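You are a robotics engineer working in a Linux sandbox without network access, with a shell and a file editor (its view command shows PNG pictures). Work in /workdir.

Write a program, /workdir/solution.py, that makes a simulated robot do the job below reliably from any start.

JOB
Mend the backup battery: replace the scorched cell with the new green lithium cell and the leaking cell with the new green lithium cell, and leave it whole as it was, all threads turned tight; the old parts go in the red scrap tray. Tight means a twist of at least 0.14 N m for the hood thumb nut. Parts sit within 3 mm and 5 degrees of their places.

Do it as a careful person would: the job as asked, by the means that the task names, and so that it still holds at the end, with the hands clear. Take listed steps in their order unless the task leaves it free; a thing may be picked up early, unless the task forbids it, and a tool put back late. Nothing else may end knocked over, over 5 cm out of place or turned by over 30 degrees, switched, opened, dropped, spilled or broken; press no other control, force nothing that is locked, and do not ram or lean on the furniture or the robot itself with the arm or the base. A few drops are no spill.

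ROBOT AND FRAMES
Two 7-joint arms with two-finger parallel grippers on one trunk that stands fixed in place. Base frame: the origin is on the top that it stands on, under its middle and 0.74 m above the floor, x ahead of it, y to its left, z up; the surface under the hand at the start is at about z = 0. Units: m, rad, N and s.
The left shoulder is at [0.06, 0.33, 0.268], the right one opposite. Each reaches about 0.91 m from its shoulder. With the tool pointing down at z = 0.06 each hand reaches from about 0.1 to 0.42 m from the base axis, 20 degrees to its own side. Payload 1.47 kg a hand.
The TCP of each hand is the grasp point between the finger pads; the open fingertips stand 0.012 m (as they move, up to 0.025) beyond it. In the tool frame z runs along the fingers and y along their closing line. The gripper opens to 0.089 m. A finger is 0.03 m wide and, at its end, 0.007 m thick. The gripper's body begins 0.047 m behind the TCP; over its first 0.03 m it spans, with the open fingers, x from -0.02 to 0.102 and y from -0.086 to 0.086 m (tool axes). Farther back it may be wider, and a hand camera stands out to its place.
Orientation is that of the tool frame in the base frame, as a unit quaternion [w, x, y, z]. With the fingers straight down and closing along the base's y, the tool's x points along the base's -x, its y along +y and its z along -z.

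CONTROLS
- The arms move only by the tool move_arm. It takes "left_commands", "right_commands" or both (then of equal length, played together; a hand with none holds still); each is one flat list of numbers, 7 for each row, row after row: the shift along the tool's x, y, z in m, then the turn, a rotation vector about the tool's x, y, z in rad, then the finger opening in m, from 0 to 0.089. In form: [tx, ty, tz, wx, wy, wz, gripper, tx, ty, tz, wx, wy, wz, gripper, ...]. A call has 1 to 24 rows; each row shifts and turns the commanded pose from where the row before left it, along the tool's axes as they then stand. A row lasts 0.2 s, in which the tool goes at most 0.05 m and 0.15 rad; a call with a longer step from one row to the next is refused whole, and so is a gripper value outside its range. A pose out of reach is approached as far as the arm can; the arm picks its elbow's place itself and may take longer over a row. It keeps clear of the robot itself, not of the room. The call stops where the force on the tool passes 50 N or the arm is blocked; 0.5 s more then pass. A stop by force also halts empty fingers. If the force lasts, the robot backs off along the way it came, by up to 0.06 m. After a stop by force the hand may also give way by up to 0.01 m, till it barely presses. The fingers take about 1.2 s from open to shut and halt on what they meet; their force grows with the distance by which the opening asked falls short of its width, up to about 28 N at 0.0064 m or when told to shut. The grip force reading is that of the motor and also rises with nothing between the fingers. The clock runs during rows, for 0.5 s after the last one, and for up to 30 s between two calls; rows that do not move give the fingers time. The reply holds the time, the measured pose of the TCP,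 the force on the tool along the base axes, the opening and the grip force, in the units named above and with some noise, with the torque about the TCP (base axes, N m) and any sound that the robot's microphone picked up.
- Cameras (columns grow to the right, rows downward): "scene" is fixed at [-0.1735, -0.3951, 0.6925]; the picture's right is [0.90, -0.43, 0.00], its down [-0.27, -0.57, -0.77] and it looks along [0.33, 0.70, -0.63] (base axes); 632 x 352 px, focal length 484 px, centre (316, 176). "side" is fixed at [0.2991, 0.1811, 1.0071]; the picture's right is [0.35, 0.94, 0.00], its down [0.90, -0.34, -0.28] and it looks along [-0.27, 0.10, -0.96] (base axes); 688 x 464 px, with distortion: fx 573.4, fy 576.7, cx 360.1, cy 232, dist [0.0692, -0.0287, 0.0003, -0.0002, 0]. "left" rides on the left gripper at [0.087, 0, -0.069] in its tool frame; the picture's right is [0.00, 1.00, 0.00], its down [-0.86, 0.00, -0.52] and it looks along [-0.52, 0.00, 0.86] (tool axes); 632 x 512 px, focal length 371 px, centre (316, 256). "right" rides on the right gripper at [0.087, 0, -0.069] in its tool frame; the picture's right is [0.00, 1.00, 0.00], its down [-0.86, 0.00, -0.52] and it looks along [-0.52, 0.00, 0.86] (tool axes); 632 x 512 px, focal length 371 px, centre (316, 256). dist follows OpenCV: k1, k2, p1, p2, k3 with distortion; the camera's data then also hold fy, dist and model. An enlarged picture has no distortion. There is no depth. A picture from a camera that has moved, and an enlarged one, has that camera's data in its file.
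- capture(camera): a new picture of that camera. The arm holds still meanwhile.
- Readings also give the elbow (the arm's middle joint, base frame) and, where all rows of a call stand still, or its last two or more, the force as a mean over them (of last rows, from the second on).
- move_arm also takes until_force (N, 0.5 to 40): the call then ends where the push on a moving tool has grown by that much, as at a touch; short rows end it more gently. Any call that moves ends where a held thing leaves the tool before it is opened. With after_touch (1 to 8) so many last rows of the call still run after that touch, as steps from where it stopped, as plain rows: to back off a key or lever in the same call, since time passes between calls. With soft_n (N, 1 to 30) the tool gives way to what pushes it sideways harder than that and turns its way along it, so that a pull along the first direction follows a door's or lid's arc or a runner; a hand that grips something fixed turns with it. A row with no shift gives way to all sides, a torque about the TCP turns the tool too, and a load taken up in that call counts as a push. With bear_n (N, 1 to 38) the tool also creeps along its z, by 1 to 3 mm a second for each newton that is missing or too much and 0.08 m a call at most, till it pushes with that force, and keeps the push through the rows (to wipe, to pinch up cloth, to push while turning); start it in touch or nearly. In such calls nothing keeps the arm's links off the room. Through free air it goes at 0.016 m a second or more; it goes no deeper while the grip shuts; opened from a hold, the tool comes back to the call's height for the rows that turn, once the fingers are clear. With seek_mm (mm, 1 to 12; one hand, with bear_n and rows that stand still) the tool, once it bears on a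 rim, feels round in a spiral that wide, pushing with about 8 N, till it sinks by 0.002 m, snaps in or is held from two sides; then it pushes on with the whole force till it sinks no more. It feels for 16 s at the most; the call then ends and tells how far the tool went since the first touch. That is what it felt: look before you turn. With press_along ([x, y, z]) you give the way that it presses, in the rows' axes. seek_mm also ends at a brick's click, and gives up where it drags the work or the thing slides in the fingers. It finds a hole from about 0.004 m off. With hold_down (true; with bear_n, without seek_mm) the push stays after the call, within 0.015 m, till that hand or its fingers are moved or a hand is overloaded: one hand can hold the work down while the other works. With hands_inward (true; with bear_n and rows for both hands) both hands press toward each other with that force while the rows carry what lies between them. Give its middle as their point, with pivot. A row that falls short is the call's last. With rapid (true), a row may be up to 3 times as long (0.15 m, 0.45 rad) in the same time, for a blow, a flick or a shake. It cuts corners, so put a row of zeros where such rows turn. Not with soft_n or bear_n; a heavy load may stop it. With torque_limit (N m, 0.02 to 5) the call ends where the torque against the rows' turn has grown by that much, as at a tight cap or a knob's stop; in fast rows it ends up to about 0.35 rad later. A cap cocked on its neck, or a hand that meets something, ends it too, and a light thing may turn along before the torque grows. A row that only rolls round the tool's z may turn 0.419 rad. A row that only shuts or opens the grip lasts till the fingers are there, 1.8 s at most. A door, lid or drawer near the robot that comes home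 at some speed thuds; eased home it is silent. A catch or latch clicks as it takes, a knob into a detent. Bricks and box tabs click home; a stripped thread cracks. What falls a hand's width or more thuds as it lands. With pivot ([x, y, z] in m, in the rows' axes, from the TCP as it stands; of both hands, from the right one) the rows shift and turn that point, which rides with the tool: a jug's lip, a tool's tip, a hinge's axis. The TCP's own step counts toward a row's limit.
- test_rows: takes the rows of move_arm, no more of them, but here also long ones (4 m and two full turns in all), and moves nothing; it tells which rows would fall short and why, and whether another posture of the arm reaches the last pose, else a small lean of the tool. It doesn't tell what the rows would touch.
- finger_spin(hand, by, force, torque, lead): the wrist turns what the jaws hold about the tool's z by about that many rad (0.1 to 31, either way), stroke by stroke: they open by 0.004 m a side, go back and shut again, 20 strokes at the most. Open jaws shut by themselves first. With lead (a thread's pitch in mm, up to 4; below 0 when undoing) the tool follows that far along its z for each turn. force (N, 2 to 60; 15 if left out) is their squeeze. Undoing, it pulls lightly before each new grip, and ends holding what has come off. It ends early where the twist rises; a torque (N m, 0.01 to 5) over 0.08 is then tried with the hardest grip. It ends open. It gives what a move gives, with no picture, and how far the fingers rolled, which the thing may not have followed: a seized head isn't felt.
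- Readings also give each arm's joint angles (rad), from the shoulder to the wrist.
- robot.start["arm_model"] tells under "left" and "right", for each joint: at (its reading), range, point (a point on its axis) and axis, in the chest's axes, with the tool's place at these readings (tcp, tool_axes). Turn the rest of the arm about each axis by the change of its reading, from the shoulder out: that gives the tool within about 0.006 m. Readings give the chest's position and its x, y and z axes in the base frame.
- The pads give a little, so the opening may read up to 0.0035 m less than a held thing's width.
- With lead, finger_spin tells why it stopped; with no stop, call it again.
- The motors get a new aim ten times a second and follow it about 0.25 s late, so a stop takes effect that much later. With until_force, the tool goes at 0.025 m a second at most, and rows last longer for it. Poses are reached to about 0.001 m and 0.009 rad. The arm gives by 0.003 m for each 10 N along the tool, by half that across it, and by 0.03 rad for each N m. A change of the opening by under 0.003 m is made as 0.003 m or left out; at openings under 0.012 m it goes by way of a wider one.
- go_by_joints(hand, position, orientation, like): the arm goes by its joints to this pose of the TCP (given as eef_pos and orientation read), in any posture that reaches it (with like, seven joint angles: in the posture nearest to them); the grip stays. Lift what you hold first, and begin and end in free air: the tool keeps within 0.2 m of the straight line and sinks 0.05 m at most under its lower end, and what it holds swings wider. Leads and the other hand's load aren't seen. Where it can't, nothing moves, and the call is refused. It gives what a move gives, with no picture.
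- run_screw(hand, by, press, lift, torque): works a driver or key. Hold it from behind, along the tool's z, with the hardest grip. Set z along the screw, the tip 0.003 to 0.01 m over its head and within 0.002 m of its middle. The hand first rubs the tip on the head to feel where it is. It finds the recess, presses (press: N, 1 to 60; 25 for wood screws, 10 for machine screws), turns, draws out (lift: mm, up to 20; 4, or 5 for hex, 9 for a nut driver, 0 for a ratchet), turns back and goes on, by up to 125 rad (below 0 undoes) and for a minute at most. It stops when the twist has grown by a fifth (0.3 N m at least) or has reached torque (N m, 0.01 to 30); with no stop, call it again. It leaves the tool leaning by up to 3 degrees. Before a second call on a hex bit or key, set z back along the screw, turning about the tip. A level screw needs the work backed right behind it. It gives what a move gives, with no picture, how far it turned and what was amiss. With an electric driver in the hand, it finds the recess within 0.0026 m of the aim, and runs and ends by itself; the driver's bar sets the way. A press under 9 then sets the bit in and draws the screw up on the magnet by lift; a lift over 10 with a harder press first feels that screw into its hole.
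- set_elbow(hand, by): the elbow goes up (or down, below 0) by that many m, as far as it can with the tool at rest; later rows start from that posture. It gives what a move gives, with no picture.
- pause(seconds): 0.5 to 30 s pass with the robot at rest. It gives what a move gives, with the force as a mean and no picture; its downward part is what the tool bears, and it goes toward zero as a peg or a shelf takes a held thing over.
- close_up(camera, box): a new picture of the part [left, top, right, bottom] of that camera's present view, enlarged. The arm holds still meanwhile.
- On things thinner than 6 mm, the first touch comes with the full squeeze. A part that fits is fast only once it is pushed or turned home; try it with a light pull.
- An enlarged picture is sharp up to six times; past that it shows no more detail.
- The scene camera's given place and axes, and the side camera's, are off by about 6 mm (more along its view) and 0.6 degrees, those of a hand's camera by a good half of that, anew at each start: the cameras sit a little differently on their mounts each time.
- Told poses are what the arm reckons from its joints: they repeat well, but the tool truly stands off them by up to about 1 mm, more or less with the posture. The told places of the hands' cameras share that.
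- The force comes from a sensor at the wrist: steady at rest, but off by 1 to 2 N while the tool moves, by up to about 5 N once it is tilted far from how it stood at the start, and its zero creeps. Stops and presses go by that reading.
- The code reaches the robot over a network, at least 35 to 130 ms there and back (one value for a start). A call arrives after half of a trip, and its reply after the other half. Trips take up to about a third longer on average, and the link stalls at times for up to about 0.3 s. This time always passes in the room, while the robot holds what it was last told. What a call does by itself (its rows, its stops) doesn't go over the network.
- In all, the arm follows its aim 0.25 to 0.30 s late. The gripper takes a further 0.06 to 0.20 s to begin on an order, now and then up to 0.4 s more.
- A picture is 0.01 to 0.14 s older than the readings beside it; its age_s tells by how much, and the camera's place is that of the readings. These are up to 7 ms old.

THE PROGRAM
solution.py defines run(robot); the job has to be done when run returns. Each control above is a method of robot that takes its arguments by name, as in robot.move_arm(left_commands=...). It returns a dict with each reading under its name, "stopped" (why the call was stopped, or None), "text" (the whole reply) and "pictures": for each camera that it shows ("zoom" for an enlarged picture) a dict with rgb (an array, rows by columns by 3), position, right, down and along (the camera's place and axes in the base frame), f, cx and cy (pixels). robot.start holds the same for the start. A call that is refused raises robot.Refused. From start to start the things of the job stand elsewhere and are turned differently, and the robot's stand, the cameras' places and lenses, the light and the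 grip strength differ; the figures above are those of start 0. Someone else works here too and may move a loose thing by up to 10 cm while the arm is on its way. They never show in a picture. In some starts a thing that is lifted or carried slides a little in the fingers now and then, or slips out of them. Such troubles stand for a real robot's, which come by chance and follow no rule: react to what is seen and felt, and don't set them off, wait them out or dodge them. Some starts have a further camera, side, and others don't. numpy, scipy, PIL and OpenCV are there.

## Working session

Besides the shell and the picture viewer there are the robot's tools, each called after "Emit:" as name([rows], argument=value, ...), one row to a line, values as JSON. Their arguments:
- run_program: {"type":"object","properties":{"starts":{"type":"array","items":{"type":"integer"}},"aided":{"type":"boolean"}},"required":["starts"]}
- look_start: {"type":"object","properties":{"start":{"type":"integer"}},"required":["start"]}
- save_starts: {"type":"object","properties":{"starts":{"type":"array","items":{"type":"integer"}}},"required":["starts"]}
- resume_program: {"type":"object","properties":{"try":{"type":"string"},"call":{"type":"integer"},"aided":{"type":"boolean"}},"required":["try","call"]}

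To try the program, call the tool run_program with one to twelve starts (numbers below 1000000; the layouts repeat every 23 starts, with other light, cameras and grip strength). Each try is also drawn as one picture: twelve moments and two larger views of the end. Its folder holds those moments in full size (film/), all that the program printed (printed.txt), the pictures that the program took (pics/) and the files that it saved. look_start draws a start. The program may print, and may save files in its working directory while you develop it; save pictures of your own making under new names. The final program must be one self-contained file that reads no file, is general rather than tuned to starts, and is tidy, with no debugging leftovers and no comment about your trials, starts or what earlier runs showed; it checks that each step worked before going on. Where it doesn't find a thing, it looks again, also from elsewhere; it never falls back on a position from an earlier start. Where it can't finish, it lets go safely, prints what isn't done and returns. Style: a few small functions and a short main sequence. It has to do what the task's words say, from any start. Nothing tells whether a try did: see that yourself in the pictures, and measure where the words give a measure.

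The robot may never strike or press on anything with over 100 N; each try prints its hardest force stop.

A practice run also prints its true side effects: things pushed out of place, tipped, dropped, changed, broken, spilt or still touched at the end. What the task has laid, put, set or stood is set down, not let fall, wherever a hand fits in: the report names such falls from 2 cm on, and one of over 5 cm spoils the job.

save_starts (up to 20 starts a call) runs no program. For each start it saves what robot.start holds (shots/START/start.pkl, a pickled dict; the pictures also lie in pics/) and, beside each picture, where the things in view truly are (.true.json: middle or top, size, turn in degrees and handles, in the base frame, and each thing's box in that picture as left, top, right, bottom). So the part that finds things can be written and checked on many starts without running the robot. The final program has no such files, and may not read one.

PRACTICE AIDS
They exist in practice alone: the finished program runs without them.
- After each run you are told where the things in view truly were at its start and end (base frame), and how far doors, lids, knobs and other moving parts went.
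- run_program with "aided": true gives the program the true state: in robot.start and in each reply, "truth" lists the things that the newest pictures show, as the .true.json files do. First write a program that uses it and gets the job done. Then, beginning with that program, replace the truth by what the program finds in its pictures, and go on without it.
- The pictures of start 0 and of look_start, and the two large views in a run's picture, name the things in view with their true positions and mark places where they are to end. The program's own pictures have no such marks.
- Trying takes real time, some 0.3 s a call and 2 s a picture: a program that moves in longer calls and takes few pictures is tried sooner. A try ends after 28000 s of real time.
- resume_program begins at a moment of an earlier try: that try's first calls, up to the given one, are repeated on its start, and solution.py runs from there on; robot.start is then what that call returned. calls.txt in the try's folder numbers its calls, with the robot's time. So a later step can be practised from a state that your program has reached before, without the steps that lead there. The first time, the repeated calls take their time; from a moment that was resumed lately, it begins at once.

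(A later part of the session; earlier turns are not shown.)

Emit:
run_program(starts=[208,210,211,212,213,214,215,219,220,223,226])

```text
start 208: the program ran to its end; ended at 1202 s after 1228 calls; force stops 0; side effects: none; picture: runs/080_start208/film.png
truly, at the start (base frame, m): backup battery base middle [0.28, 0.077, 0.054], turned -66.0 degrees; green lithium cell middle [0.261, 0.118, 0.043], turned -66.0 degrees; green lithium cell middle [0.235, 0.388, 0.033], turned -23.0 degrees; green lithium cell middle [0.182, 0.297, 0.039], turned -64.0 degrees; red contact board middle [0.28, 0.077, 0.083], turned -66.0 degrees; grey battery hood middle [0.28, 0.077, 0.082], turned -66.0 degrees; hood thumb nut middle [0.249, 0.145, 0.1], turned -66.0 degrees; hood thumb nut middle [0.31, 0.01, 0.1], turned -66.0 degrees; red scrap tray top [0.265, -0.127, 0.004], turned 97.0 degrees; battery leaflet middle [0.493, 0.105, 0.133], turned -89.0 degrees; blue cloth middle [0.43, 0.425, 0.022], its own corners [[0.35, 0.465, 0.009], [0.375, 0.435, 0.001], [0.477, 0.326, 0.001], [0.423, 0.507, 0.006]], 21% lying open; new cell holder middle [0.171, 0.319, 0.01], turned -64.0 degrees; six pole terminal middle [0.188, 0.202, 0.011], turned -92.0 degrees; red scrap tray middle [0.265, -0.127, 0.014], turned -83.0 degrees; teal t-shirt middle [0.479, -0.283, 0.035], its own corners (two of the hem, then the upper outer ends) [[0.56, -0.287, 0.002], [0.484, -0.306, 0.001], [0.463, -0.184, 0.001], [0.54, -0.356, 0.003]], the middle of its top edge [0.387, -0.23, 0.002], 17% lying open
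truly, at the end (base frame, m): backup battery base middle [0.274, 0.077, 0.054], turned -69.0 degrees; green lithium cell middle [0.258, 0.118, 0.043], turned -69.0 degrees; green lithium cell middle [0.29, 0.035, 0.043], turned -109.0 degrees; green lithium cell middle [0.269, 0.09, 0.043], turned -132.0 degrees; red contact board middle [0.274, 0.076, 0.083], turned -69.0 degrees; grey battery hood middle [0.274, 0.076, 0.082], turned -69.0 degrees; hood thumb nut middle [0.247, 0.146, 0.1], turned 67.0 degrees; hood thumb nut middle [0.3, 0.008, 0.1], turned 140.0 degrees; scorched cell middle [0.263, -0.107, 0.037], turned -90.0 degrees; leaking cell middle [0.286, -0.122, 0.037], turned -30.0 degrees; red scrap tray top [0.265, -0.127, 0.004], turned 97.0 degrees; six pole terminal middle [0.188, 0.202, 0.011], turned -92.0 degrees; folded teal t-shirt middle [0.293, -0.511, 0.031], turned -89.0 degrees; folded teal t-shirt middle [0.302, -0.506, 0.01], turned -91.0 degrees; new cell holder middle [0.171, 0.319, 0.01], turned -64.0 degrees; relay box middle [0.228, -0.298, 0.013], turned -90.0 degrees
The battery is mended.

start 210: the program ran to its end; ended at 1401 s after 1164 calls; force stops 0; side effects: none; picture: runs/080_start210/film.png
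truly, at the start (base frame, m): backup battery base middle [0.318, 0.258, 0.054], turned -94.0 degrees; green lithium cell middle [0.321, 0.303, 0.043], turned -94.0 degrees; green lithium cell middle [0.186, 0.469, 0.039], turned -100.0 degrees; green lithium cell middle [0.316, 0.243, 0.043], turned -94.0 degrees; green lithium cell middle [0.234, 0.374, 0.033], turned -132.0 degrees; red contact board middle [0.318, 0.258, 0.083], turned -94.0 degrees; grey battery hood middle [0.318, 0.258, 0.082], turned -94.0 degrees; hood thumb nut middle [0.323, 0.332, 0.1], turned -94.0 degrees; hood thumb nut middle [0.312, 0.184, 0.1], turned -94.0 degrees; scorched cell middle [0.319, 0.273, 0.043], turned -94.0 degrees; leaking cell middle [0.314, 0.213, 0.043], turned -94.0 degrees; red scrap tray top [0.247, 0.013, 0.004], turned 128.0 degrees; battery leaflet middle [0.48, 0.209, 0.133], turned -89.0 degrees; teal t-shirt middle [0.479, -0.183, 0.035], its own corners (two of the hem, then the upper outer ends) [[0.56, -0.188, 0.002], [0.484, -0.206, 0.001], [0.463, -0.085, 0.001], [0.54, -0.256, 0.003]], the middle of its top edge [0.387, -0.131, 0.002], 17% lying open; blue cloth middle [0.431, 0.525, 0.022], its own corners [[0.35, 0.564, 0.009], [0.375, 0.534, 0.001], [0.477, 0.426, 0.001], [0.423, 0.607, 0.006]], 21% lying open; red scrap tray middle [0.247, 0.013, 0.014], turned -52.0 degrees
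truly, at the end (base frame, m): backup battery base middle [0.318, 0.256, 0.054], turned -95.0 degrees; green lithium cell middle [0.322, 0.301, 0.043], turned -95.0 degrees; green lithium cell middle [0.314, 0.211, 0.043], turned 130.0 degrees; green lithium cell middle [0.317, 0.241, 0.043], turned -95.0 degrees; green lithium cell middle [0.319, 0.271, 0.043], turned 113.0 degrees; red contact board middle [0.318, 0.256, 0.083], turned -95.0 degrees; grey battery hood middle [0.318, 0.256, 0.082], turned -95.0 degrees; hood thumb nut middle [0.324, 0.33, 0.1], turned -82.0 degrees; hood thumb nut middle [0.312, 0.182, 0.1], turned 48.0 degrees; scorched cell middle [0.235, 0.03, 0.037], turned -90.0 degrees; leaking cell middle [0.227, -0.003, 0.037], turned -91.0 degrees; red scrap tray top [0.247, 0.013, 0.004], turned 128.0 degrees; folded teal t-shirt middle [0.293, -0.411, 0.031], turned -89.0 degrees; relay box middle [0.228, -0.198, 0.013], turned -90.0 degrees; folded teal t-shirt middle [0.301, -0.406, 0.01], turned -91.0 degrees; red scrap tray middle [0.247, 0.013, 0.014], turned -52.0 degrees
take off nut: the nut has left the fingers
The battery is mended.

start 211: the program ran to its end; ended at 1234 s after 1194 calls; force stops 0; side effects: none; picture: runs/080_start211/film.png
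truly, at the start (base frame, m): backup battery base middle [0.302, 0.164, 0.054], turned -113.0 degrees; green lithium cell middle [0.319, 0.206, 0.043], turned -113.0 degrees; green lithium cell middle [0.179, 0.318, 0.039], turned -107.0 degrees; green lithium cell middle [0.296, 0.15, 0.043], turned -113.0 degrees; green lithium cell middle [0.235, 0.285, 0.033], turned -89.0 degrees; red contact board middle [0.302, 0.164, 0.083], turned -113.0 degrees; grey battery hood middle [0.302, 0.164, 0.082], turned -113.0 degrees; hood thumb nut middle [0.33, 0.232, 0.1], turned -113.0 degrees; hood thumb nut middle [0.273, 0.096, 0.1], turned -113.0 degrees; scorched cell middle [0.308, 0.178, 0.043], turned -113.0 degrees; leaking cell middle [0.284, 0.122, 0.043], turned -113.0 degrees; red scrap tray top [0.217, -0.063, 0.004], turned 12.0 degrees; battery leaflet middle [0.504, 0.09, 0.133], turned -88.0 degrees; blue cloth middle [0.43, 0.425, 0.022], its own corners [[0.35, 0.465, 0.009], [0.375, 0.435, 0.001], [0.477, 0.326, 0.001], [0.423, 0.507, 0.006]], 21% lying open; red scrap tray middle [0.217, -0.063, 0.014], turned -168.0 degrees; six pole terminal middle [0.188, 0.202, 0.011], turned -92.0 degrees
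truly, at the end (base frame, m): backup battery base middle [0.303, 0.166, 0.054], turned -113.0 degrees; green lithium cell middle [0.321, 0.207, 0.043], turned -113.0 degrees; green lithium cell middle [0.286, 0.124, 0.043], turned 145.0 degrees; green lithium cell middle [0.297, 0.152, 0.043], turned -113.0 degrees; green lithium cell middle [0.309, 0.179, 0.043], turned 172.0 degrees; red contact board middle [0.303, 0.165, 0.083], turned -112.0 degrees; grey battery hood middle [0.303, 0.166, 0.082], turned -113.0 degrees; hood thumb nut middle [0.332, 0.234, 0.1], turned 159.0 degrees; hood thumb nut middle [0.275, 0.097, 0.1], turned 17.0 degrees; scorched cell middle [0.212, -0.039, 0.037], turned -90.0 degrees; leaking cell middle [0.235, -0.06, 0.037], turned -60.0 degrees; red scrap tray top [0.217, -0.063, 0.004], turned 12.0 degrees; battery leaflet middle [0.504, 0.09, 0.133], turned -88.0 degrees; folded teal t-shirt middle [0.293, -0.511, 0.031], turned -89.0 degrees; six pole terminal middle [0.188, 0.202, 0.011], turned -92.0 degrees; folded teal t-shirt middle [0.302, -0.506, 0.01], turned -91.0 degrees
The battery is mended.

start 212: the program ran to its end; ended at 1372 s after 1074 calls; force stops 0; side effects: none; picture: runs/080_start212/film.png
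truly, at the start (base frame, m): backup battery base middle [0.145, 0.067, 0.054], turned -86.0 degrees; green lithium cell middle [0.142, 0.112, 0.043], turned -86.0 degrees; green lithium cell middle [0.271, 0.304, 0.009], turned -97.0 degrees; green lithium cell middle [0.146, 0.052, 0.043], turned -86.0 degrees; green lithium cell middle [0.221, 0.272, 0.033], turned 22.0 degrees; red contact board middle [0.145, 0.067, 0.083], turned -86.0 degrees; grey battery hood middle [0.145, 0.067, 0.082], turned -86.0 degrees; hood thumb nut middle [0.14, 0.141, 0.1], turned -86.0 degrees; hood thumb nut middle [0.15, -0.006, 0.1], turned -86.0 degrees; scorched cell middle [0.144, 0.082, 0.043], turned -86.0 degrees; leaking cell middle [0.148, 0.022, 0.043], turned -86.0 degrees; red scrap tray top [0.16, -0.132, 0.004], turned 101.0 degrees; battery leaflet middle [0.415, 0.077, 0.133], turned -99.0 degrees; blue cloth middle [0.43, 0.425, 0.022], its own corners [[0.35, 0.465, 0.009], [0.375, 0.435, 0.001], [0.477, 0.326, 0.001], [0.423, 0.507, 0.006]], 21% lying open; six pole terminal middle [0.188, 0.202, 0.011], turned -92.0 degrees; new cell holder middle [0.198, 0.361, 0.01], turned -87.0 degrees
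truly, at the end (base frame, m): backup battery base middle [0.146, 0.068, 0.054], turned -87.0 degrees; green lithium cell middle [0.143, 0.113, 0.043], turned -87.0 degrees; green lithium cell middle [0.148, 0.023, 0.043], turned -50.0 degrees; green lithium cell middle [0.147, 0.053, 0.043], turned -87.0 degrees; green lithium cell middle [0.145, 0.083, 0.043], turned -38.0 degrees; red contact board middle [0.145, 0.069, 0.083], turned -87.0 degrees; grey battery hood middle [0.146, 0.068, 0.082], turned -87.0 degrees; hood thumb nut middle [0.142, 0.142, 0.1], turned 50.0 degrees; hood thumb nut middle [0.15, -0.006, 0.1], turned 15.0 degrees; scorched cell middle [0.156, -0.112, 0.037], turned -90.0 degrees; leaking cell middle [0.164, -0.149, 0.037], turned -90.0 degrees; red scrap tray top [0.16, -0.132, 0.004], turned 101.0 degrees; folded teal t-shirt middle [0.293, -0.511, 0.031], turned -89.0 degrees; red scrap tray middle [0.16, -0.132, 0.014], turned -79.0 degrees; battery leaflet middle [0.415, 0.077, 0.133], turned -99.0 degrees; folded teal t-shirt middle [0.302, -0.506, 0.01], turned -91.0 degrees
stand up spares: the new cell is not where it should be
The battery is mended.

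start 213: the program ran to its end; ended at 1751 s after 1425 calls; force stops 0; side effects: none; picture: runs/080_start213/film.png
truly, at the start (base frame, m): backup battery base middle [0.259, 0.248, 0.054], turned -92.0 degrees; green lithium cell middle [0.261, 0.293, 0.043], turned -92.0 degrees; green lithium cell middle [0.119, 0.514, 0.009], turned 68.0 degrees; green lithium cell middle [0.259, 0.233, 0.043], turned -92.0 degrees; green lithium cell middle [0.227, 0.385, 0.033], turned -119.0 degrees; red contact board middle [0.259, 0.248, 0.083], turned -92.0 degrees; grey battery hood middle [0.259, 0.248, 0.082], turned -92.0 degrees; hood thumb nut middle [0.262, 0.322, 0.1], turned -92.0 degrees; hood thumb nut middle [0.257, 0.174, 0.1], turned -92.0 degrees; scorched cell middle [0.26, 0.263, 0.043], turned -92.0 degrees; leaking cell middle [0.258, 0.203, 0.043], turned -92.0 degrees; red scrap tray top [0.25, 0.061, 0.004], turned -102.0 degrees; battery leaflet middle [0.482, 0.199, 0.133], turned -96.0 degrees; blue cloth middle [0.431, 0.525, 0.022], its own corners [[0.35, 0.564, 0.009], [0.375, 0.534, 0.001], [0.477, 0.426, 0.001], [0.423, 0.607, 0.006]], 21% lying open; teal t-shirt middle [0.479, -0.183, 0.035], its own corners (two of the hem, then the upper outer ends) [[0.56, -0.188, 0.002], [0.484, -0.206, 0.001], [0.463, -0.085, 0.001], [0.54, -0.256, 0.003]], the middle of its top edge [0.387, -0.131, 0.002], 17% lying open; red scrap tray middle [0.25, 0.061, 0.014], turned 78.0 degrees
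truly, at the end (base frame, m): backup battery base middle [0.259, 0.25, 0.054], turned -93.0 degrees; green lithium cell middle [0.261, 0.295, 0.043], turned -93.0 degrees; green lithium cell middle [0.26, 0.266, 0.043], turned 53.0 degrees; green lithium cell middle [0.258, 0.235, 0.043], turned -93.0 degrees; green lithium cell middle [0.256, 0.206, 0.043], turned 124.0 degrees; red contact board middle [0.259, 0.251, 0.083], turned -93.0 degrees; grey battery hood middle [0.259, 0.251, 0.082], turned -93.0 degrees; hood thumb nut middle [0.263, 0.324, 0.1], turned 55.0 degrees; hood thumb nut middle [0.255, 0.177, 0.1], turned 56.0 degrees; scorched cell middle [0.226, 0.064, 0.037], turned -90.0 degrees; leaking cell middle [0.247, 0.041, 0.037], turned -60.0 degrees; red scrap tray top [0.25, 0.061, 0.004], turned -102.0 degrees; folded teal t-shirt middle [0.293, -0.411, 0.031], turned -89.0 degrees; relay box middle [0.228, -0.198, 0.013], turned -90.0 degrees; folded teal t-shirt middle [0.301, -0.406, 0.01], turned -91.0 degrees; teal t-shirt middle [0.479, -0.183, 0.035], its own corners (two of the hem, then the upper outer ends) [[0.56, -0.188, 0.002], [0.484, -0.206, 0.001], [0.463, -0.085, 0.001], [0.54, -0.256, 0.003]], the middle of its top edge [0.387, -0.131, 0.002], 17% lying open
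stand up spares: the new cell is not between the fingers
stand back terminal: the terminal is out of reach
stand back terminal: the terminal is out of reach
stand back terminal: the terminal is out of reach
stand back terminal: the terminal is out of reach
stand back terminal: the terminal is out of reach
stand back terminal: the terminal is out of reach
stand back terminal: the terminal is out of reach
stand back terminal: the terminal is out of reach
Not done: 'stand back terminal' and the steps after it.

start 214: the program ran to its end; ended at 1336 s after 1096 calls; force stops 0; side effects: none; picture: runs/080_start214/film.png
truly, at the start (base frame, m): backup battery base middle [0.313, 0.306, 0.054], turned -95.0 degrees; green lithium cell middle [0.316, 0.351, 0.043], turned -95.0 degrees; green lithium cell middle [0.259, 0.429, 0.009], turned 127.0 degrees; green lithium cell middle [0.312, 0.291, 0.043], turned -95.0 degrees; green lithium cell middle [0.139, 0.492, 0.033], turned 23.0 degrees; red contact board middle [0.313, 0.306, 0.083], turned -95.0 degrees; grey battery hood middle [0.313, 0.306, 0.082], turned -95.0 degrees; hood thumb nut middle [0.319, 0.38, 0.1], turned -95.0 degrees; hood thumb nut middle [0.307, 0.232, 0.1], turned -95.0 degrees; scorched cell middle [0.314, 0.321, 0.043], turned -95.0 degrees; leaking cell middle [0.309, 0.261, 0.043], turned -95.0 degrees; red scrap tray top [0.247, 0.032, 0.004], turned -19.0 degrees; blue cloth middle [0.43, 0.525, 0.022], its own corners [[0.35, 0.565, 0.009], [0.375, 0.535, 0.001], [0.477, 0.426, 0.001], [0.423, 0.607, 0.006]], 21% lying open; battery leaflet middle [0.5, 0.192, 0.133], turned -94.0 degrees; red scrap tray middle [0.247, 0.032, 0.014], turned 161.0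 degrees; new cell holder middle [0.198, 0.42, 0.01], turned -92.0 degrees
truly, at the end (base frame, m): backup battery base middle [0.312, 0.306, 0.054], turned -95.0 degrees; green lithium cell middle [0.316, 0.35, 0.043], turned -95.0 degrees; green lithium cell middle [0.309, 0.26, 0.043], turned -119.0 degrees; green lithium cell middle [0.311, 0.291, 0.043], turned -95.0 degrees; green lithium cell middle [0.313, 0.32, 0.043], turned 41.0 degrees; red contact board middle [0.312, 0.305, 0.083], turned -95.0 degrees; grey battery hood middle [0.313, 0.306, 0.082], turned -95.0 degrees; hood thumb nut middle [0.318, 0.379, 0.1], turned 71.0 degrees; hood thumb nut middle [0.306, 0.232, 0.1], turned 37.0 degrees; scorched cell middle [0.228, 0.039, 0.037], turned 90.0 degrees; leaking cell middle [0.267, 0.026, 0.037], turned -30.0 degrees; red scrap tray top [0.247, 0.032, 0.004], turned -19.0 degrees; folded teal t-shirt middle [0.293, -0.411, 0.031], turned -89.0 degrees; relay box middle [0.228, -0.198, 0.013], turned -90.0 degrees; folded teal t-shirt middle [0.301, -0.406, 0.01], turned -91.0 degrees; red scrap tray middle [0.247, 0.032, 0.014], turned 161.0 degrees
mount hood: the hood is not where it should be
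The battery is mended.

start 215: the program ran to its end; ended at 1180 s after 1217 calls; force stops 0; side effects: none; picture: runs/080_start215/film.png
truly, at the start (base frame, m): backup battery base middle [0.286, 0.42, 0.054], turned -79.0 degrees; green lithium cell middle [0.277, 0.464, 0.043], turned -79.0 degrees; green lithium cell middle [0.153, 0.492, 0.033], turned 146.0 degrees; green lithium cell middle [0.289, 0.405, 0.043], turned -79.0 degrees; green lithium cell middle [0.181, 0.372, 0.039], turned -134.0 degrees; red contact board middle [0.286, 0.42, 0.083], turned -79.0 degrees; grey battery hood middle [0.286, 0.42, 0.082], turned -79.0 degrees; hood thumb nut middle [0.272, 0.493, 0.1], turned -79.0 degrees; hood thumb nut middle [0.301, 0.347, 0.1], turned -79.0 degrees; scorched cell middle [0.283, 0.435, 0.043], turned -79.0 degrees; leaking cell middle [0.295, 0.376, 0.043], turned -79.0 degrees; red scrap tray top [0.188, 0.007, 0.004], turned 88.0 degrees; battery leaflet middle [0.474, 0.155, 0.133], turned -85.0 degrees; red scrap tray middle [0.188, 0.007, 0.014], turned -92.0 degrees; teal t-shirt middle [0.479, -0.183, 0.035], its own corners (two of the hem, then the upper outer ends) [[0.56, -0.187, 0.002], [0.484, -0.206, 0.001], [0.463, -0.084, 0.001], [0.54, -0.256, 0.003]], the middle of its top edge [0.387, -0.13, 0.002], 17% lying open; white key switch middle [0.149, 0.969, 0.017], turned -90.0 degrees
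truly, at the end (base frame, m): backup battery base middle [0.286, 0.423, 0.054], turned -81.0 degrees; green lithium cell middle [0.279, 0.468, 0.043], turned -81.0 degrees; green lithium cell middle [0.294, 0.379, 0.043], turned -173.0 degrees; green lithium cell middle [0.289, 0.408, 0.043], turned -81.0 degrees; green lithium cell middle [0.284, 0.438, 0.043], turned -126.0 degrees; red contact board middle [0.286, 0.423, 0.083], turned -80.0 degrees; grey battery hood middle [0.286, 0.423, 0.082], turned -80.0 degrees; hood thumb nut middle [0.274, 0.496, 0.1], turned 80.0 degrees; hood thumb nut middle [0.298, 0.35, 0.1], turned 60.0 degrees; scorched cell middle [0.19, 0.027, 0.037], turned 89.0 degrees; leaking cell middle [0.212, 0.006, 0.037], turned 108.0 degrees; red scrap tray top [0.188, 0.007, 0.004], turned 88.0 degrees; folded teal t-shirt middle [0.293, -0.411, 0.031], turned -89.0 degrees; battery leaflet middle [0.474, 0.155, 0.133], turned -85.0 degrees; folded teal t-shirt middle [0.301, -0.406, 0.01], turned -91.0 degrees; six pole terminal middle [0.188, 0.302, 0.011], turned -92.0 degrees
The battery is mended.

start 219: the program ran to its end; ended at 1115 s after 925 calls; force stops 0; side effects: none; picture: runs/080_start219/film.png
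truly, at the start (base frame, m): backup battery base middle [0.271, 0.179, 0.054], turned -110.0 degrees; green lithium cell middle [0.287, 0.221, 0.043], turned -110.0 degrees; green lithium cell middle [0.158, 0.46, 0.039], turned 12.0 degrees; green lithium cell middle [0.266, 0.165, 0.043], turned -110.0 degrees; green lithium cell middle [0.237, 0.467, 0.033], turned -37.0 degrees; red contact board middle [0.271, 0.179, 0.083], turned -110.0 degrees; grey battery hood middle [0.271, 0.179, 0.082], turned -110.0 degrees; hood thumb nut middle [0.297, 0.249, 0.1], turned -110.0 degrees; hood thumb nut middle [0.246, 0.11, 0.1], turned -110.0 degrees; scorched cell middle [0.277, 0.193, 0.043], turned -110.0 degrees; leaking cell middle [0.256, 0.137, 0.043], turned -110.0 degrees; red scrap tray top [0.224, -0.002, 0.004], turned 82.0 degrees; battery leaflet middle [0.51, 0.18, 0.133], turned -90.0 degrees; red scrap tray middle [0.224, -0.002, 0.014], turned -98.0 degrees; teal t-shirt middle [0.479, -0.183, 0.035], its own corners (two of the hem, then the upper outer ends) [[0.56, -0.187, 0.002], [0.484, -0.206, 0.001], [0.463, -0.084, 0.001], [0.54, -0.256, 0.003]], the middle of its top edge [0.387, -0.13, 0.002], 17% lying open; blue cloth middle [0.43, 0.525, 0.022], its own corners [[0.35, 0.565, 0.009], [0.375, 0.535, 0.001], [0.477, 0.426, 0.001], [0.423, 0.607, 0.006]], 21% lying open
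truly, at the end (base frame, m): backup battery base middle [0.272, 0.18, 0.054], turned -110.0 degrees; green lithium cell middle [0.287, 0.222, 0.043], turned -110.0 degrees; green lithium cell middle [0.256, 0.137, 0.043], turned -152.0 degrees; green lithium cell middle [0.266, 0.165, 0.043], turned -110.0 degrees; green lithium cell middle [0.277, 0.193, 0.043], turned 173.0 degrees; red contact board middle [0.271, 0.18, 0.083], turned -110.0 degrees; grey battery hood middle [0.272, 0.18, 0.082], turned -111.0 degrees; hood thumb nut middle [0.297, 0.249, 0.1], turned 31.0 degrees; hood thumb nut middle [0.246, 0.11, 0.1], turned 22.0 degrees; scorched cell middle [0.227, 0.018, 0.037], turned -90.0 degrees; leaking cell middle [0.222, -0.021, 0.037], turned -90.0 degrees; red scrap tray top [0.224, -0.002, 0.004], turned 82.0 degrees; folded teal t-shirt middle [0.293, -0.411, 0.031], turned -89.0 degrees; six pole terminal middle [0.188, 0.302, 0.011], turned -92.0 degrees; folded teal t-shirt middle [0.301, -0.406, 0.01], turned -91.0 degrees; battery leaflet middle [0.51, 0.18, 0.133], turned -90.0 degrees
The battery is mended.

start 220: the program ran to its end; ended at 1958 s after 1501 calls; force stops 0; side effects: none; picture: runs/080_start220/film.png
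truly, at the start (base frame, m): backup battery base middle [0.272, 0.181, 0.054], turned -53.0 degrees; green lithium cell middle [0.245, 0.217, 0.043], turned -53.0 degrees; green lithium cell middle [0.224, 0.42, 0.033], turned 68.0 degrees; green lithium cell middle [0.281, 0.169, 0.043], turned -53.0 degrees; green lithium cell middle [0.145, 0.495, 0.033], turned 104.0 degrees; red contact board middle [0.272, 0.181, 0.083], turned -53.0 degrees; grey battery hood middle [0.272, 0.181, 0.082], turned -53.0 degrees; hood thumb nut middle [0.227, 0.24, 0.1], turned -53.0 degrees; hood thumb nut middle [0.316, 0.121, 0.1], turned -53.0 degrees; scorched cell middle [0.263, 0.193, 0.043], turned -53.0 degrees; leaking cell middle [0.299, 0.145, 0.043], turned -53.0 degrees; red scrap tray top [0.189, -0.031, 0.004], turned 68.0 degrees; battery leaflet middle [0.491, 0.188, 0.133], turned -92.0 degrees; blue cloth middle [0.43, 0.525, 0.022], its own corners [[0.35, 0.565, 0.009], [0.375, 0.535, 0.001], [0.477, 0.426, 0.001], [0.423, 0.607, 0.006]], 21% lying open; teal t-shirt middle [0.479, -0.183, 0.035], its own corners (two of the hem, then the upper outer ends) [[0.56, -0.187, 0.002], [0.484, -0.206, 0.001], [0.463, -0.084, 0.001], [0.54, -0.256, 0.003]], the middle of its top edge [0.387, -0.13, 0.002], 17% lying open; red scrap tray middle [0.189, -0.031, 0.014], turned -112.0 degrees
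truly, at the end (base frame, m): backup battery base middle [0.266, 0.182, 0.054], turned -53.0 degrees; green lithium cell middle [0.239, 0.218, 0.043], turned -53.0 degrees; green lithium cell middle [0.257, 0.194, 0.043], turned -9.0 degrees; green lithium cell middle [0.275, 0.17, 0.043], turned -53.0 degrees; green lithium cell middle [0.293, 0.146, 0.043], turned -13.0 degrees; red contact board middle [0.266, 0.182, 0.083], turned -53.0 degrees; grey battery hood middle [0.267, 0.182, 0.082], turned -53.0 degrees; hood thumb nut middle [0.221, 0.241, 0.1], turned -110.0 degrees; hood thumb nut middle [0.31, 0.123, 0.1], turned 93.0 degrees; scorched cell middle [0.165, -0.023, 0.037], turned -90.0 degrees; leaking cell middle [0.181, -0.049, 0.037], turned -59.0 degrees; red scrap tray top [0.189, -0.031, 0.004], turned 68.0 degrees; folded teal t-shirt middle [0.293, -0.411, 0.031], turned -89.0 degrees; relay box middle [0.228, -0.198, 0.013], turned -90.0 degrees; red scrap tray middle [0.189, -0.031, 0.014], turned -112.0 degrees; folded teal t-shirt middle [0.301, -0.406, 0.01], turned -91.0 degrees
mount nut: the nut has left the fingers
mount nut: the fingers missed the nut
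mount nut: the fingers missed the nut
mount nut: the fingers missed the nut
mount nut: the fingers missed the nut
mount nut: the fingers missed the nut
mount nut: the fingers missed the nut
The battery is mended.

start 223: the program ran to its end; ended at 1392 s after 1150 calls; force stops 0; side effects: none; picture: runs/080_start223/film.png
truly, at the start (base frame, m): backup battery base middle [0.301, 0.161, 0.054], turned -86.0 degrees; green lithium cell middle [0.298, 0.206, 0.043], turned -86.0 degrees; green lithium cell middle [0.171, 0.361, 0.039], turned -110.0 degrees; green lithium cell middle [0.302, 0.146, 0.043], turned -86.0 degrees; green lithium cell middle [0.243, 0.435, 0.009], turned 116.0 degrees; red contact board middle [0.301, 0.161, 0.083], turned -86.0 degrees; grey battery hood middle [0.301, 0.161, 0.082], turned -86.0 degrees; hood thumb nut middle [0.296, 0.235, 0.1], turned -86.0 degrees; hood thumb nut middle [0.305, 0.087, 0.1], turned -86.0 degrees; scorched cell middle [0.3, 0.176, 0.043], turned -86.0 degrees; leaking cell middle [0.304, 0.116, 0.043], turned -86.0 degrees; red scrap tray top [0.161, 0.002, 0.004], turned 7.0 degrees; blue cloth middle [0.43, 0.475, 0.022], its own corners [[0.35, 0.515, 0.009], [0.375, 0.485, 0.001], [0.477, 0.376, 0.001], [0.423, 0.557, 0.006]], 21% lying open; battery leaflet middle [0.521, 0.102, 0.133], turned -89.0 degrees; new cell holder middle [0.181, 0.402, 0.01], turned -64.0 degrees; red scrap tray middle [0.161, 0.002, 0.014], turned -173.0 degrees
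truly, at the end (base frame, m): backup battery base middle [0.307, 0.165, 0.054], turned -82.0 degrees; green lithium cell middle [0.301, 0.21, 0.043], turned -82.0 degrees; green lithium cell middle [0.305, 0.18, 0.043], turned 145.0 degrees; green lithium cell middle [0.309, 0.15, 0.043], turned -82.0 degrees; green lithium cell middle [0.313, 0.12, 0.043], turned -82.0 degrees; red contact board middle [0.307, 0.165, 0.083], turned -82.0 degrees; grey battery hood middle [0.307, 0.165, 0.082], turned -82.0 degrees; hood thumb nut middle [0.297, 0.239, 0.1], turned 54.0 degrees; hood thumb nut middle [0.317, 0.092, 0.1], turned -9.0 degrees; scorched cell middle [0.158, 0.024, 0.037], turned -90.0 degrees; leaking cell middle [0.179, 0.003, 0.037], turned -60.0 degrees; red scrap tray top [0.161, 0.002, 0.004], turned 7.0 degrees; folded teal t-shirt middle [0.293, -0.461, 0.031], turned -89.0 degrees; relay box middle [0.228, -0.248, 0.013], turned -90.0 degrees; folded teal t-shirt middle [0.301, -0.456, 0.01], turned -91.0 degrees; red scrap tray middle [0.161, 0.002, 0.014], turned -173.0 degrees
mount nut: the nut is not between the fingers
The battery is mended.

start 226: the program ran to its end; ended at 1639 s after 1525 calls; force stops 0; side effects: none; picture: runs/080_start226/film.png
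truly, at the start (base frame, m): backup battery base middle [0.253, 0.174, 0.054], turned -130.0 degrees; green lithium cell middle [0.282, 0.208, 0.043], turned -130.0 degrees; green lithium cell middle [0.154, 0.515, 0.009], turned 9.0 degrees; green lithium cell middle [0.243, 0.163, 0.043], turned -130.0 degrees; green lithium cell middle [0.206, 0.369, 0.033], turned -16.0 degrees; grey battery hood middle [0.253, 0.174, 0.082], turned -130.0 degrees; hood thumb nut middle [0.301, 0.231, 0.1], turned -130.0 degrees; hood thumb nut middle [0.205, 0.118, 0.1], turned -130.0 degrees; scorched cell middle [0.263, 0.186, 0.043], turned -130.0 degrees; leaking cell middle [0.224, 0.14, 0.043], turned -130.0 degrees; battery leaflet middle [0.471, 0.156, 0.133], turned -90.0 degrees; teal t-shirt middle [0.479, -0.183, 0.035], its own corners (two of the hem, then the upper outer ends) [[0.56, -0.188, 0.002], [0.484, -0.206, 0.001], [0.463, -0.085, 0.001], [0.54, -0.256, 0.003]], the middle of its top edge [0.387, -0.131, 0.002], 17% lying open; blue cloth middle [0.431, 0.525, 0.022], its own corners [[0.35, 0.564, 0.009], [0.375, 0.534, 0.001], [0.477, 0.426, 0.001], [0.423, 0.607, 0.006]], 21% lying open; new cell holder middle [0.188, 0.432, 0.01], turned -90.0 degrees; six pole terminal middle [0.188, 0.302, 0.011], turned -92.0 degrees
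truly, at the end (base frame, m): backup battery base middle [0.253, 0.175, 0.054], turned -130.0 degrees; green lithium cell middle [0.282, 0.21, 0.043], turned -130.0 degrees; green lithium cell middle [0.224, 0.141, 0.043], turned 80.0 degrees; green lithium cell middle [0.243, 0.164, 0.043], turned -130.0 degrees; green lithium cell middle [0.263, 0.187, 0.043], turned 27.0 degrees; red contact board middle [0.253, 0.175, 0.083], turned -130.0 degrees; grey battery hood middle [0.253, 0.175, 0.082], turned -130.0 degrees; hood thumb nut middle [0.3, 0.232, 0.1], turned 31.0 degrees; hood thumb nut middle [0.206, 0.118, 0.1], turned 7.0 degrees; scorched cell middle [0.161, -0.01, 0.037], turned 90.0 degrees; leaking cell middle [0.171, -0.048, 0.037], turned -90.0 degrees; folded teal t-shirt middle [0.293, -0.411, 0.031], turned -89.0 degrees; relay box middle [0.228, -0.198, 0.013], turned -90.0 degrees; folded teal t-shirt middle [0.301, -0.406, 0.01], turned -91.0 degrees; red scrap tray middle [0.166, -0.03, 0.014], turned -78.0 degrees; teal t-shirt middle [0.479, -0.183, 0.035], its own corners (two of the hem, then the upper outer ends) [[0.56, -0.188, 0.002], [0.484, -0.206, 0.001], [0.463, -0.085, 0.001], [0.54, -0.256, 0.003]], the middle of its top edge [0.387, -0.131, 0.002], 17% lying open
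stand up spares: the new cell has left the fingers
mount new cell: the new cell has left the fingers
The battery is mended.
```

```bash
cd /workdir; cat src/e_job.py
```

```text
def stroke(worker, nut):
    """The widest clear stroke round a nut, as the tool's pose at its start and the angle to turn."""
    point, step = nut.pose[:3, 3] + (0, 0, nut.hold + PAD), np.pi / 12
    poses = {k: tool_pose(point, bearing(point) - k * step) for k in range(3, 22)}
    clear = {k for k, pose in poses.items() if worker.bench.overlap(worker.hand(), [pose], 0.008, nut)[0] <= 0}
    spans = [range(low, low + count + 1) for count in (12, 10, 8, 6, 4)
             for low in sorted(clear, key=lambda low: abs(low + count / 2 - 12))]
    for span in filter(clear.issuperset, spans):
        way = worker.path(poses[span[0]], nut)
        if way and worker.arm.reaches(way + [poses[k] for k in span[2::2]]):
            return poses[span[0]], (len(span) - 1) * step
    raise Trouble("there is no room to turn the nut")


def reach_nut(worker, nut):
    """Brings the open fingers round a nut, at the start of a stroke; returns that pose and the stroke's angle."""
    worker.arm.fingers(nut.width + SPARE)
    worker.locate(nut, stroke(worker, nut)[0])
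    start, angle = stroke(worker, nut)
    worker.reach(nut, start)
    return start, angle


def wind_to(worker, nut, start, angle):
    """Opens the fingers and rolls them to that angle of the stroke, at the nut's present height."""
    arm = worker.arm
    arm.fingers(nut.width + 0.01)
    roll(worker, wrist_roll(start) + angle - wrist_roll(arm.aim))
    goal = start @ turn(z=angle)
    goal[2, 3] = nut.pose[2, 3] + nut.hold + PAD
    worker.follow([goal])


def roll(worker, angle, **limit):
    """Rolls the wrist; tells whether the torque limit ended it."""
    count = int(abs(angle) / 0.4) + 1
    stop = worker.arm.send([np.r_[np.zeros(5), angle / count]] * count, **limit)
    if stop and "torque grew" not in stop:
        raise Trouble(f"the wrist stopped: {stop}")
    return bool(stop)


def advance(nut, angle):
    """Follows the nut along its thread."""
    rise = np.clip(nut.seat[2, 3] - angle * PITCH / (2 * np.pi), NUT_TOP, NUT_TOP + THREAD) - nut.seat[2, 3]
    nut.seat, nut.pose = shift(z=rise) @ nut.seat, shift(z=rise) @ nut.pose


def unscrew(worker, nut):
    start, angle = reach_nut(worker, nut)
    turns = (NUT_TOP + THREAD - nut.seat[2, 3]) / PITCH + 1.2
    for _ in range(int(turns * 2 * np.pi / angle) + 1):
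        wind_to(worker, nut, start, angle)
        worker.shut_on(nut)
        roll(worker, -angle)
        advance(nut, -angle)
    wind_to(worker, nut, start, angle / 2)
    worker.take(nut)


def pull_tight(worker, nut, start, angle, wanted):
    """Turns the nut on in small steps; tells whether two in a row met the wanted twist."""
    wind_to(worker, nut, start, 0)
    empty, twists = worker.arm.felt()[5], [0, 0]
    worker.shut_on(nut)
    while min(twists[-2:]) < wanted and 0.075 * (len(twists) - 2) < min(angle, 1.5):
        roll(worker, 0.075)
        twists.append(worker.arm.read("ft_torque")[2] - empty)
    note("   twists", np.array(twists[2:]))
    return min(twists[-2:]) >= wanted


def tighten(worker, nut):
    start, angle = reach_nut(worker, nut)
    wanted, tight = 0.22, False
    for _ in range(int(10 * 2 * np.pi / angle)):
        wind_to(worker, nut, start, 0)
        worker.shut_on(nut)
        seated = roll(worker, angle, torque_limit=0.12)
        advance(nut, wrist_roll(worker.arm.aim) - wrist_roll(start))
        if seated:
            tight, wanted = pull_tight(worker, nut, start, angle, wanted), max(0.18, wanted - 0.01)
        if tight:
            break
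    worker.arm.fingers(nut.width + SPARE)
    worker.rise(0.04)
    if not tight:
        raise Trouble("the nut does not get tight")
    nut.seat[2, 3] = NUT_TOP
    worker.locate(nut, start)
    if not worker.bench.seated(nut):
        raise Trouble("the nut is not down")


def turn_over(worker):
    """Lets the right hand roll the held hood or board right side up, and takes it back by its top."""
    part, right = worker.held, worker.right
    goals = spins(shift(0.3, 0.27, 0.3) @ turn(z=np.pi / 2) @ part.flipped, 2)
    offer = max((goal @ inv(worker.grip) for goal in goals), key=lambda tool: tool[1, 0])
    worker.approach(offer)
    worker.follow([offer])
    worker.check_grip()
    part.pose, rest, joints = worker.arm.pose() @ worker.grip, right.aim, right.read("joint angles")
    middle = apply(part.pose, np.array([0, 0, -0.008 * (part.kind == "hood")]))
    end = tool_pose(middle - (0, part.high[0], 0), -np.pi / 2, -np.pi / 2)
    way = [end @ shift(z=-0.06), end, end @ turn(z=np.pi / 2), end @ turn(z=np.pi)]
    if not right.reaches(way):
        way[2] = end @ turn(z=-np.pi / 2)
    try:
        if not right.reaches(way) or right.move(way[:2], until_force=10) or right.fingers(0.0) < 0.03:
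            raise Trouble(f"the right hand cannot take the {part.kind}")
        worker.let_go(0.07)
        right.move(way[2:])
        rolled = right.pose() @ inv(end) @ part.pose
        part.pose = fit(part.marks, [worker.view()], rolled, (0.008, 0.005, 0.008, 0.2, 0.1, 0.1), 2000)[0]
        note("   rolled", to_step(inv(rolled) @ part.pose) * 1000)
        worker.arm.fingers(part.width + SPARE)
        worker.follow([max(grasps(part, part.pose)[:2], key=lambda tool: tool[1, 0])], until_force=5)
        worker.shut_on(part)
    finally:
        right.fingers(WIDE)
        right.move([right.aim @ shift(z=-0.08)])
        right.take_posture(rest, joints)
    worker.take(part)


def ways_out(worker, part):
    """Level steps over free bench that bring a part to where the hand has room for it, the roomiest first."""
    body, heights, tools = apply(part.pose, part.body), worker.bench.heights(part, 0.004), np.array(grasps(part, part.pose)[::5])
    steps = np.vstack([circle(length, count=16 if part.small else 4)[:, :3] for length in (0.025, 0.05, 0.08)])
    steps = apply(turn(z=yaw_of(part.pose)), steps)
    swept = body + np.linspace(0 * steps, steps, 6)[:, :, None]
    blocked = (heights[worker.bench.room.cells(swept)] > body[:, 2].min() + 0.004).sum(2)
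    steps = steps[blocked.max(0) <= blocked[0] + 0.005 * len(body)]
    worker.arm.opening = part.width + SPARE
    room = np.array([worker.has_room(shift(*step) @ tools, part, 0.004).mean() * rng.uniform(0.8, 1) for step in steps])
    return [steps[i] for i in np.argsort(-room) if room[i] > 0 and body[:, 2].max() < 0.045]


def fingertip_ways(part, step):
    """Tool poses along a push from behind the part, or along a roll under the fingertips; and which of the two it is."""
    middle, ahead = part.middle(part.pose), step / norm(step)
    behind = ahead * (((apply(part.pose, part.body) - middle) @ ahead).min() - 0.02)
    lines = [(np.linspace(behind, behind + step + 0.012 * ahead, 5), False)]
    if part.round and abs(part.pose[2, 2]) < 0.3 and abs(part.pose[:3, 2] @ ahead) < 0.4:
        lines.append((np.linspace(0, 0.04 * ahead, 5) + (0, 0, 0.008 + part.width / 2), True))
    yaws = np.arctan2(step[1], step[0]) + np.arange(8) * np.pi / 4
    for (line, rolls), tilt, yaw in itertools.product(lines, (0, 0.28, -0.28, 0.5, -0.5, -0.9), yaws):
        yield np.array([tool_pose(middle + place, yaw, tilt) @ shift(z=-finger_reach(0)) for place in line]), rolls


def nudge(worker, part):
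    """Gets a low part out of a tight spot with the shut fingertips."""
    arm, steps = worker.arm, ways_out(worker, part)
    worker.rise(0.03)
    arm.fingers(0.0)
    for way, rolls in (found for step in steps for found in fingertip_ways(part, step)):
        path = worker.has_room(way, part, 0.002).all() and worker.path(way[0], part)
        if path and arm.reaches(path + [shift(z=-0.012 * rolls) @ way[0], way[-1]]):
            worker.descend(way[0], part)
            press = {"bear_n": 4, "press_along": (-arm.aim[2, :3]).tolist()} if rolls else {"until_force": 3}
            arm.send([np.zeros(6)] * 6 * rolls, 1.0, **press)
            arm.move([way[-1] @ inv(way[0]) @ arm.aim], 0.004, 1.0, **press)
            worker.rise(0.04)
            part.lose()
            return worker.survey()
    raise OutOfReach(f"the {part.kind} is out of reach")


def set_aside(worker, part):
    try:
        worker.pick(part)
    except OutOfReach:
        return nudge(worker, part)
    if part.long and worker.grip[2, 2] > 0:
        turn_over(worker)
    worker.park()
    if part.pose[2, 2] > 0.999 and worker.arm.twisted():
        worker.arm.unfold()


def stand_ready(worker, part):
    """Sees to it that a loose part stands upright where the hand can take it from straight above."""
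    def plain(tool):
        upright = tool[2, 2] < -0.999 and part.pose[2, 2] > 0.999
        return upright and worker.margin > 0 and radius(tool[:3, 3], part.pose[:2, 3]) < 0.008

    for _ in range(10):
        if part.mounted or worker.choose(part, plain) is not None:
            return
        set_aside(worker, part)
    raise OutOfReach(f"the {part.kind} cannot be stood up")


def stand_up_spares(worker):
    """Prepares the new cells while the bench is still empty, as far as they are in reach."""
    for cell in sorted(worker.bench.spares, key=lambda cell: worker.choose(cell) is None) * 2:
        with contextlib.suppress(OutOfReach):
            stand_ready(worker, cell)


def next_spare(bench):
    """The new cell to go in next: one that stands ready, if there is one."""
    return min((cell for cell in bench.spares if cell.seat is None), key=lambda cell: cell.pose is None or cell.pose[2, 2] < 0.7)


def take_off(worker, part):
    if part.kind == "nut" and part.mounted:
        make_room(worker)
        unscrew(worker, part)
        worker.park()
    else:
        set_aside(worker, part)
    stand_ready(worker, part)


def mount(worker, part):
    battery = worker.bench.battery
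    if part.mounted:
        worker.locate(part, grasps(part, part.pose)[0])
        if part.kind == "nut" or worker.bench.seated(part):
            return
    stand_ready(worker, part)
    worker.pick(part, lambda tool: part.pose[2, 2] > 0.999
                and (part.round or worker.path(battery.pose @ part.seat @ inv(part.pose) @ tool, battery)))
    goals = spins(battery.pose @ part.seat, {"nut": 12, "new cell": 2}.get(part.kind, 1))
    goal = worker.reachable([sorted(goals, key=lambda goal: awkwardness(goal @ inv(worker.grip)))])
    seat = inv(battery.pose) @ goal
    worker.locate(battery, goal @ inv(worker.grip))
    if worker.check_grip() and part.round:
        raise Trouble(f"the {part.kind} has slid in the fingers")
    worker.put(battery.pose @ seat, seated=True)
    if not worker.bench.seated(part):
        raise Trouble(f"the {part.kind} is not in its seat")


def scrap(worker, cell):
    bench, tray = worker.bench, worker.bench.tray

    def scrapped():
        return cell.pose is not None and tray.covers(cell.middle(cell.pose) * (1, 1, 0.3))

    def place():
        heights = bench.heights(cell, 0.016)
        spots = apply(tray.pose, np.array([(0, 0.025, 0), (0, -0.025, 0), (0.02, 0, 0), (-0.02, 0, 0)]))
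        goals = [goal for spot in sorted(spots, key=radius) if heights[bench.room.cells(spot)] < 0.01
                 for goal in spins(shift(*spot[:2], 0.004) @ cell.upright, 12)]
        return worker.reachable([sorted(goals, key=lambda goal: awkwardness(goal @ inv(worker.grip)) // 0.6)])

    if tray.pose is None:
        raise Trouble("the tray is not to be seen")
    if not scrapped():
        stand_ready(worker, cell)
        worker.pick(cell)
        worker.locate(tray, place() @ inv(worker.grip))
        worker.check_grip()
        worker.put(place())
        bench.check(cell, worker.locate(tray, worker.arm.aim))
    if not scrapped():
        raise Trouble("the old cell is not in the tray")


def find_bad_cells(worker):
    """The scorched and the leaking cell: their rings are black and rust-coloured instead of white."""
    battery, cells = worker.bench.battery, worker.bench.cells
    worker.arm.fingers(WIDE)
    frames = sorted(spins(battery.pose, 2), key=awkwardness)
    spots = [frame @ tool_pose((0.02, y, z), 0) for z in (0.18, 0.24) for frame in frames for y in (0.03, -0.03)]
    views = worker.views_from(spots, 2)
    worker.bench.check(battery, views)
    rings = [np.vstack([view.sample(apply(cell.pose, circle(0.0054)[:, :3])) for view in views]) for cell in cells]
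    if max(np.isnan(ring).mean() for ring in rings) > 0.6:
        raise Trouble("not all cells are in view")
    red, yellow, light = np.nanmedian(rings, 1).T
    note("rings", red + yellow, light, np.isnan(rings).mean((1, 2)))
    rusty = red + yellow > 0.7
    order = [i for i in np.argsort(light) if not rusty[i]]
    if len(order) != 3 or light[order[1]] - light[order[0]] < 0.5:
        raise Trouble("the bad cells cannot be told from the good ones")
    return cells[order[0]], cells[rusty.argmax()]


def make_room(worker):
    """Moves the whole battery a little if it stands too near the robot or a tall thing for the hand to turn the nuts."""
    def spare_room(pose):
        return leeway[bench.room.cells(apply(pose, np.array([(-STUD, 0, 0), (STUD, 0, 0)])))].min()

    bench, battery = worker.bench, worker.bench.battery
    low = np.uint8((bench.room.heights < 0.16) | (Room.GRID[..., 0] < 0.2))
    to_tall = cv2.distanceTransform(low, cv2.DIST_L2, 5) * Room.STEP
    leeway = np.minimum.reduce([radius(Room.GRID) - 0.17, radius(Room.GRID, MAST) - 0.125, to_tall - 0.1])
    if all(nut.mounted for nut in bench.nuts) and spare_room(battery.pose) < 0:
        worker.pick(battery)
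        if bench.home is None:
            bench.home = battery.pose @ shift(z=-battery.pose[2, 3])
        worker.park(lambda goal: spare_room(goal) > 0.015 and goal[:3, 0] @ bench.home[:3, 0] > 0.85)


def put_back(worker):
    battery, home = worker.bench.battery, worker.bench.home
    if home is not None and norm(battery.pose[:2, 3] - home[:2, 3]) > 0.015:
        worker.pick(battery, lambda tool: worker.path(home @ inv(battery.pose) @ tool, battery))
        worker.approach(home @ inv(worker.grip))
        worker.check_grip()
        worker.put(home)


def stand_back(worker, part, home):
    """Stands a thing that is tipped or pushed away back at or near its place."""
    def at_home():
        step = to_step(inv(home) @ part.pose)
        return norm(step[:3]) < 0.042 and norm(step[3:5]) < 0.3 and abs(step[5]) < 0.45

    if part.pose is None:
        raise Trouble(f"the {part.kind} is not to be seen")
    if not at_home():
        stand_ready(worker, part)
    if not at_home():
        steps = np.vstack([circle(length, count=12)[:, :3] for length in (0.01, 0.022, 0.034)])
        goals = [home @ shift(*step) @ turn(z=angle) for step in steps for angle in (0, 0.3, -0.3)]
        goals = [goal for goal in goals if worker.bench.fits(part, goal)]
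        worker.pick(part, lambda tool: worker.has_room(np.array(goals) @ inv(part.pose) @ tool, part, 0.004).any())
        worker.check_grip()
        worker.put(worker.reachable([goals]))
        worker.locate(part, worker.arm.aim)
    if not at_home():
        raise Trouble(f"the {part.kind} is not in its place")


def tidy_up(worker):
    """If a part has fallen, sees to the light terminal that it may have struck; then puts the battery back."""
    bench, terminal, home = worker.bench, worker.bench.terminal, worker.bench.terminal.pose
    if home is not None and any(part.lost for part in bench.parts):
        terminal.lost = True
        bench.parts.append(terminal)
        attempt(worker, Worker.survey)
        attempt(worker, stand_back, terminal, home)
    attempt(worker, put_back)


def free_hand(worker):
    """Sets down what the hand still holds, and lifts the open fingers clear."""
    if worker.held and worker.arm.fingers(0.0) > 0.006:
        worker.bench.room.stamp(apply(worker.arm.pose(), worker.load()) * (1, 1, 0.5), worker.bench.room.heights)
        worker.rise(0.035)
        worker.park()
    else:
        if worker.held:
            worker.held.lose()
        worker.held = None
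        if worker.arm.opening == 0:
            worker.arm.fingers(min(WIDE, worker.arm.read("gripper_width") + SPARE))
        worker.rise(0.04)


def attempt(worker, step, *things):
    """Does a step; after a mishap it takes stock and tries again."""
    what = " ".join([step.__name__.replace("_", " "), *(thing.kind for thing in things if isinstance(thing, Part))])
    for count in range(8):
        note("=====", what, count, tag=what)
        try:
            if count:
                free_hand(worker)
                worker.survey()
            return step(worker, *things)
        except Exception as trouble:
            print(f"{what}: {trouble}")
            if worker.held and count:
                worker.held.lost = True
            note("TROUBLE", trouble, "" if isinstance(trouble, Trouble) else __import__("traceback").format_exc())
    raise Trouble(what)


def clear_right_arm(worker):
    """Takes the right hand to the side, with the elbow set upright first so that it does not swing out."""
    right = worker.right
    right.move([shift(z=0.36 - right.aim[2, 3]) @ right.aim])
    right.take_posture(right.aim, [0.7, 0.1, 0, 1.7, 0, 1.4, -2.3])
    if right.move([tool_pose((0.36, -0.2, 0.36), -0.6), tool_pose((0.32, -0.42, 0.36), -1.57)]):
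        raise Trouble("clear the right arm")


def mend(worker):
    bench = worker.bench
    clear_right_arm(worker)
    attempt(worker, Worker.survey)
    bench.find(bench.terminal, bench.first_views, (), 0.33)
    attempt(worker, stand_up_spares)
    for part in (*bench.nuts, bench.hood, bench.board):
        attempt(worker, take_off, part)
    for old in attempt(worker, find_bad_cells):
        attempt(worker, scrap, old)
        new = next_spare(bench)
        new.seat, old.seat = old.seat, None
        attempt(worker, mount, new)
    for part in (bench.board, bench.hood):
        attempt(worker, mount, part)
    for nut in bench.nuts:
        attempt(worker, mount, nut)
        attempt(worker, tighten, nut)
    tidy_up(worker)


def run(robot):
    worker = Worker(robot)
    try:
        mend(worker)
        print("The battery is mended.")
    except Trouble as trouble:
        print(f"Not done: '{trouble}' and the steps after it.")
            free_hand(worker)
        if worker.held:
            worker.arm.move([shift(z=-0.3) @ worker.arm.aim], pace=0.005, until_force=4)
            worker.arm.fingers(worker.held.span(worker.grip) + SPARE)
    worker.arm.move([shift(z=HIGH - worker.arm.aim[2, 3]) @ worker.arm.aim])
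```

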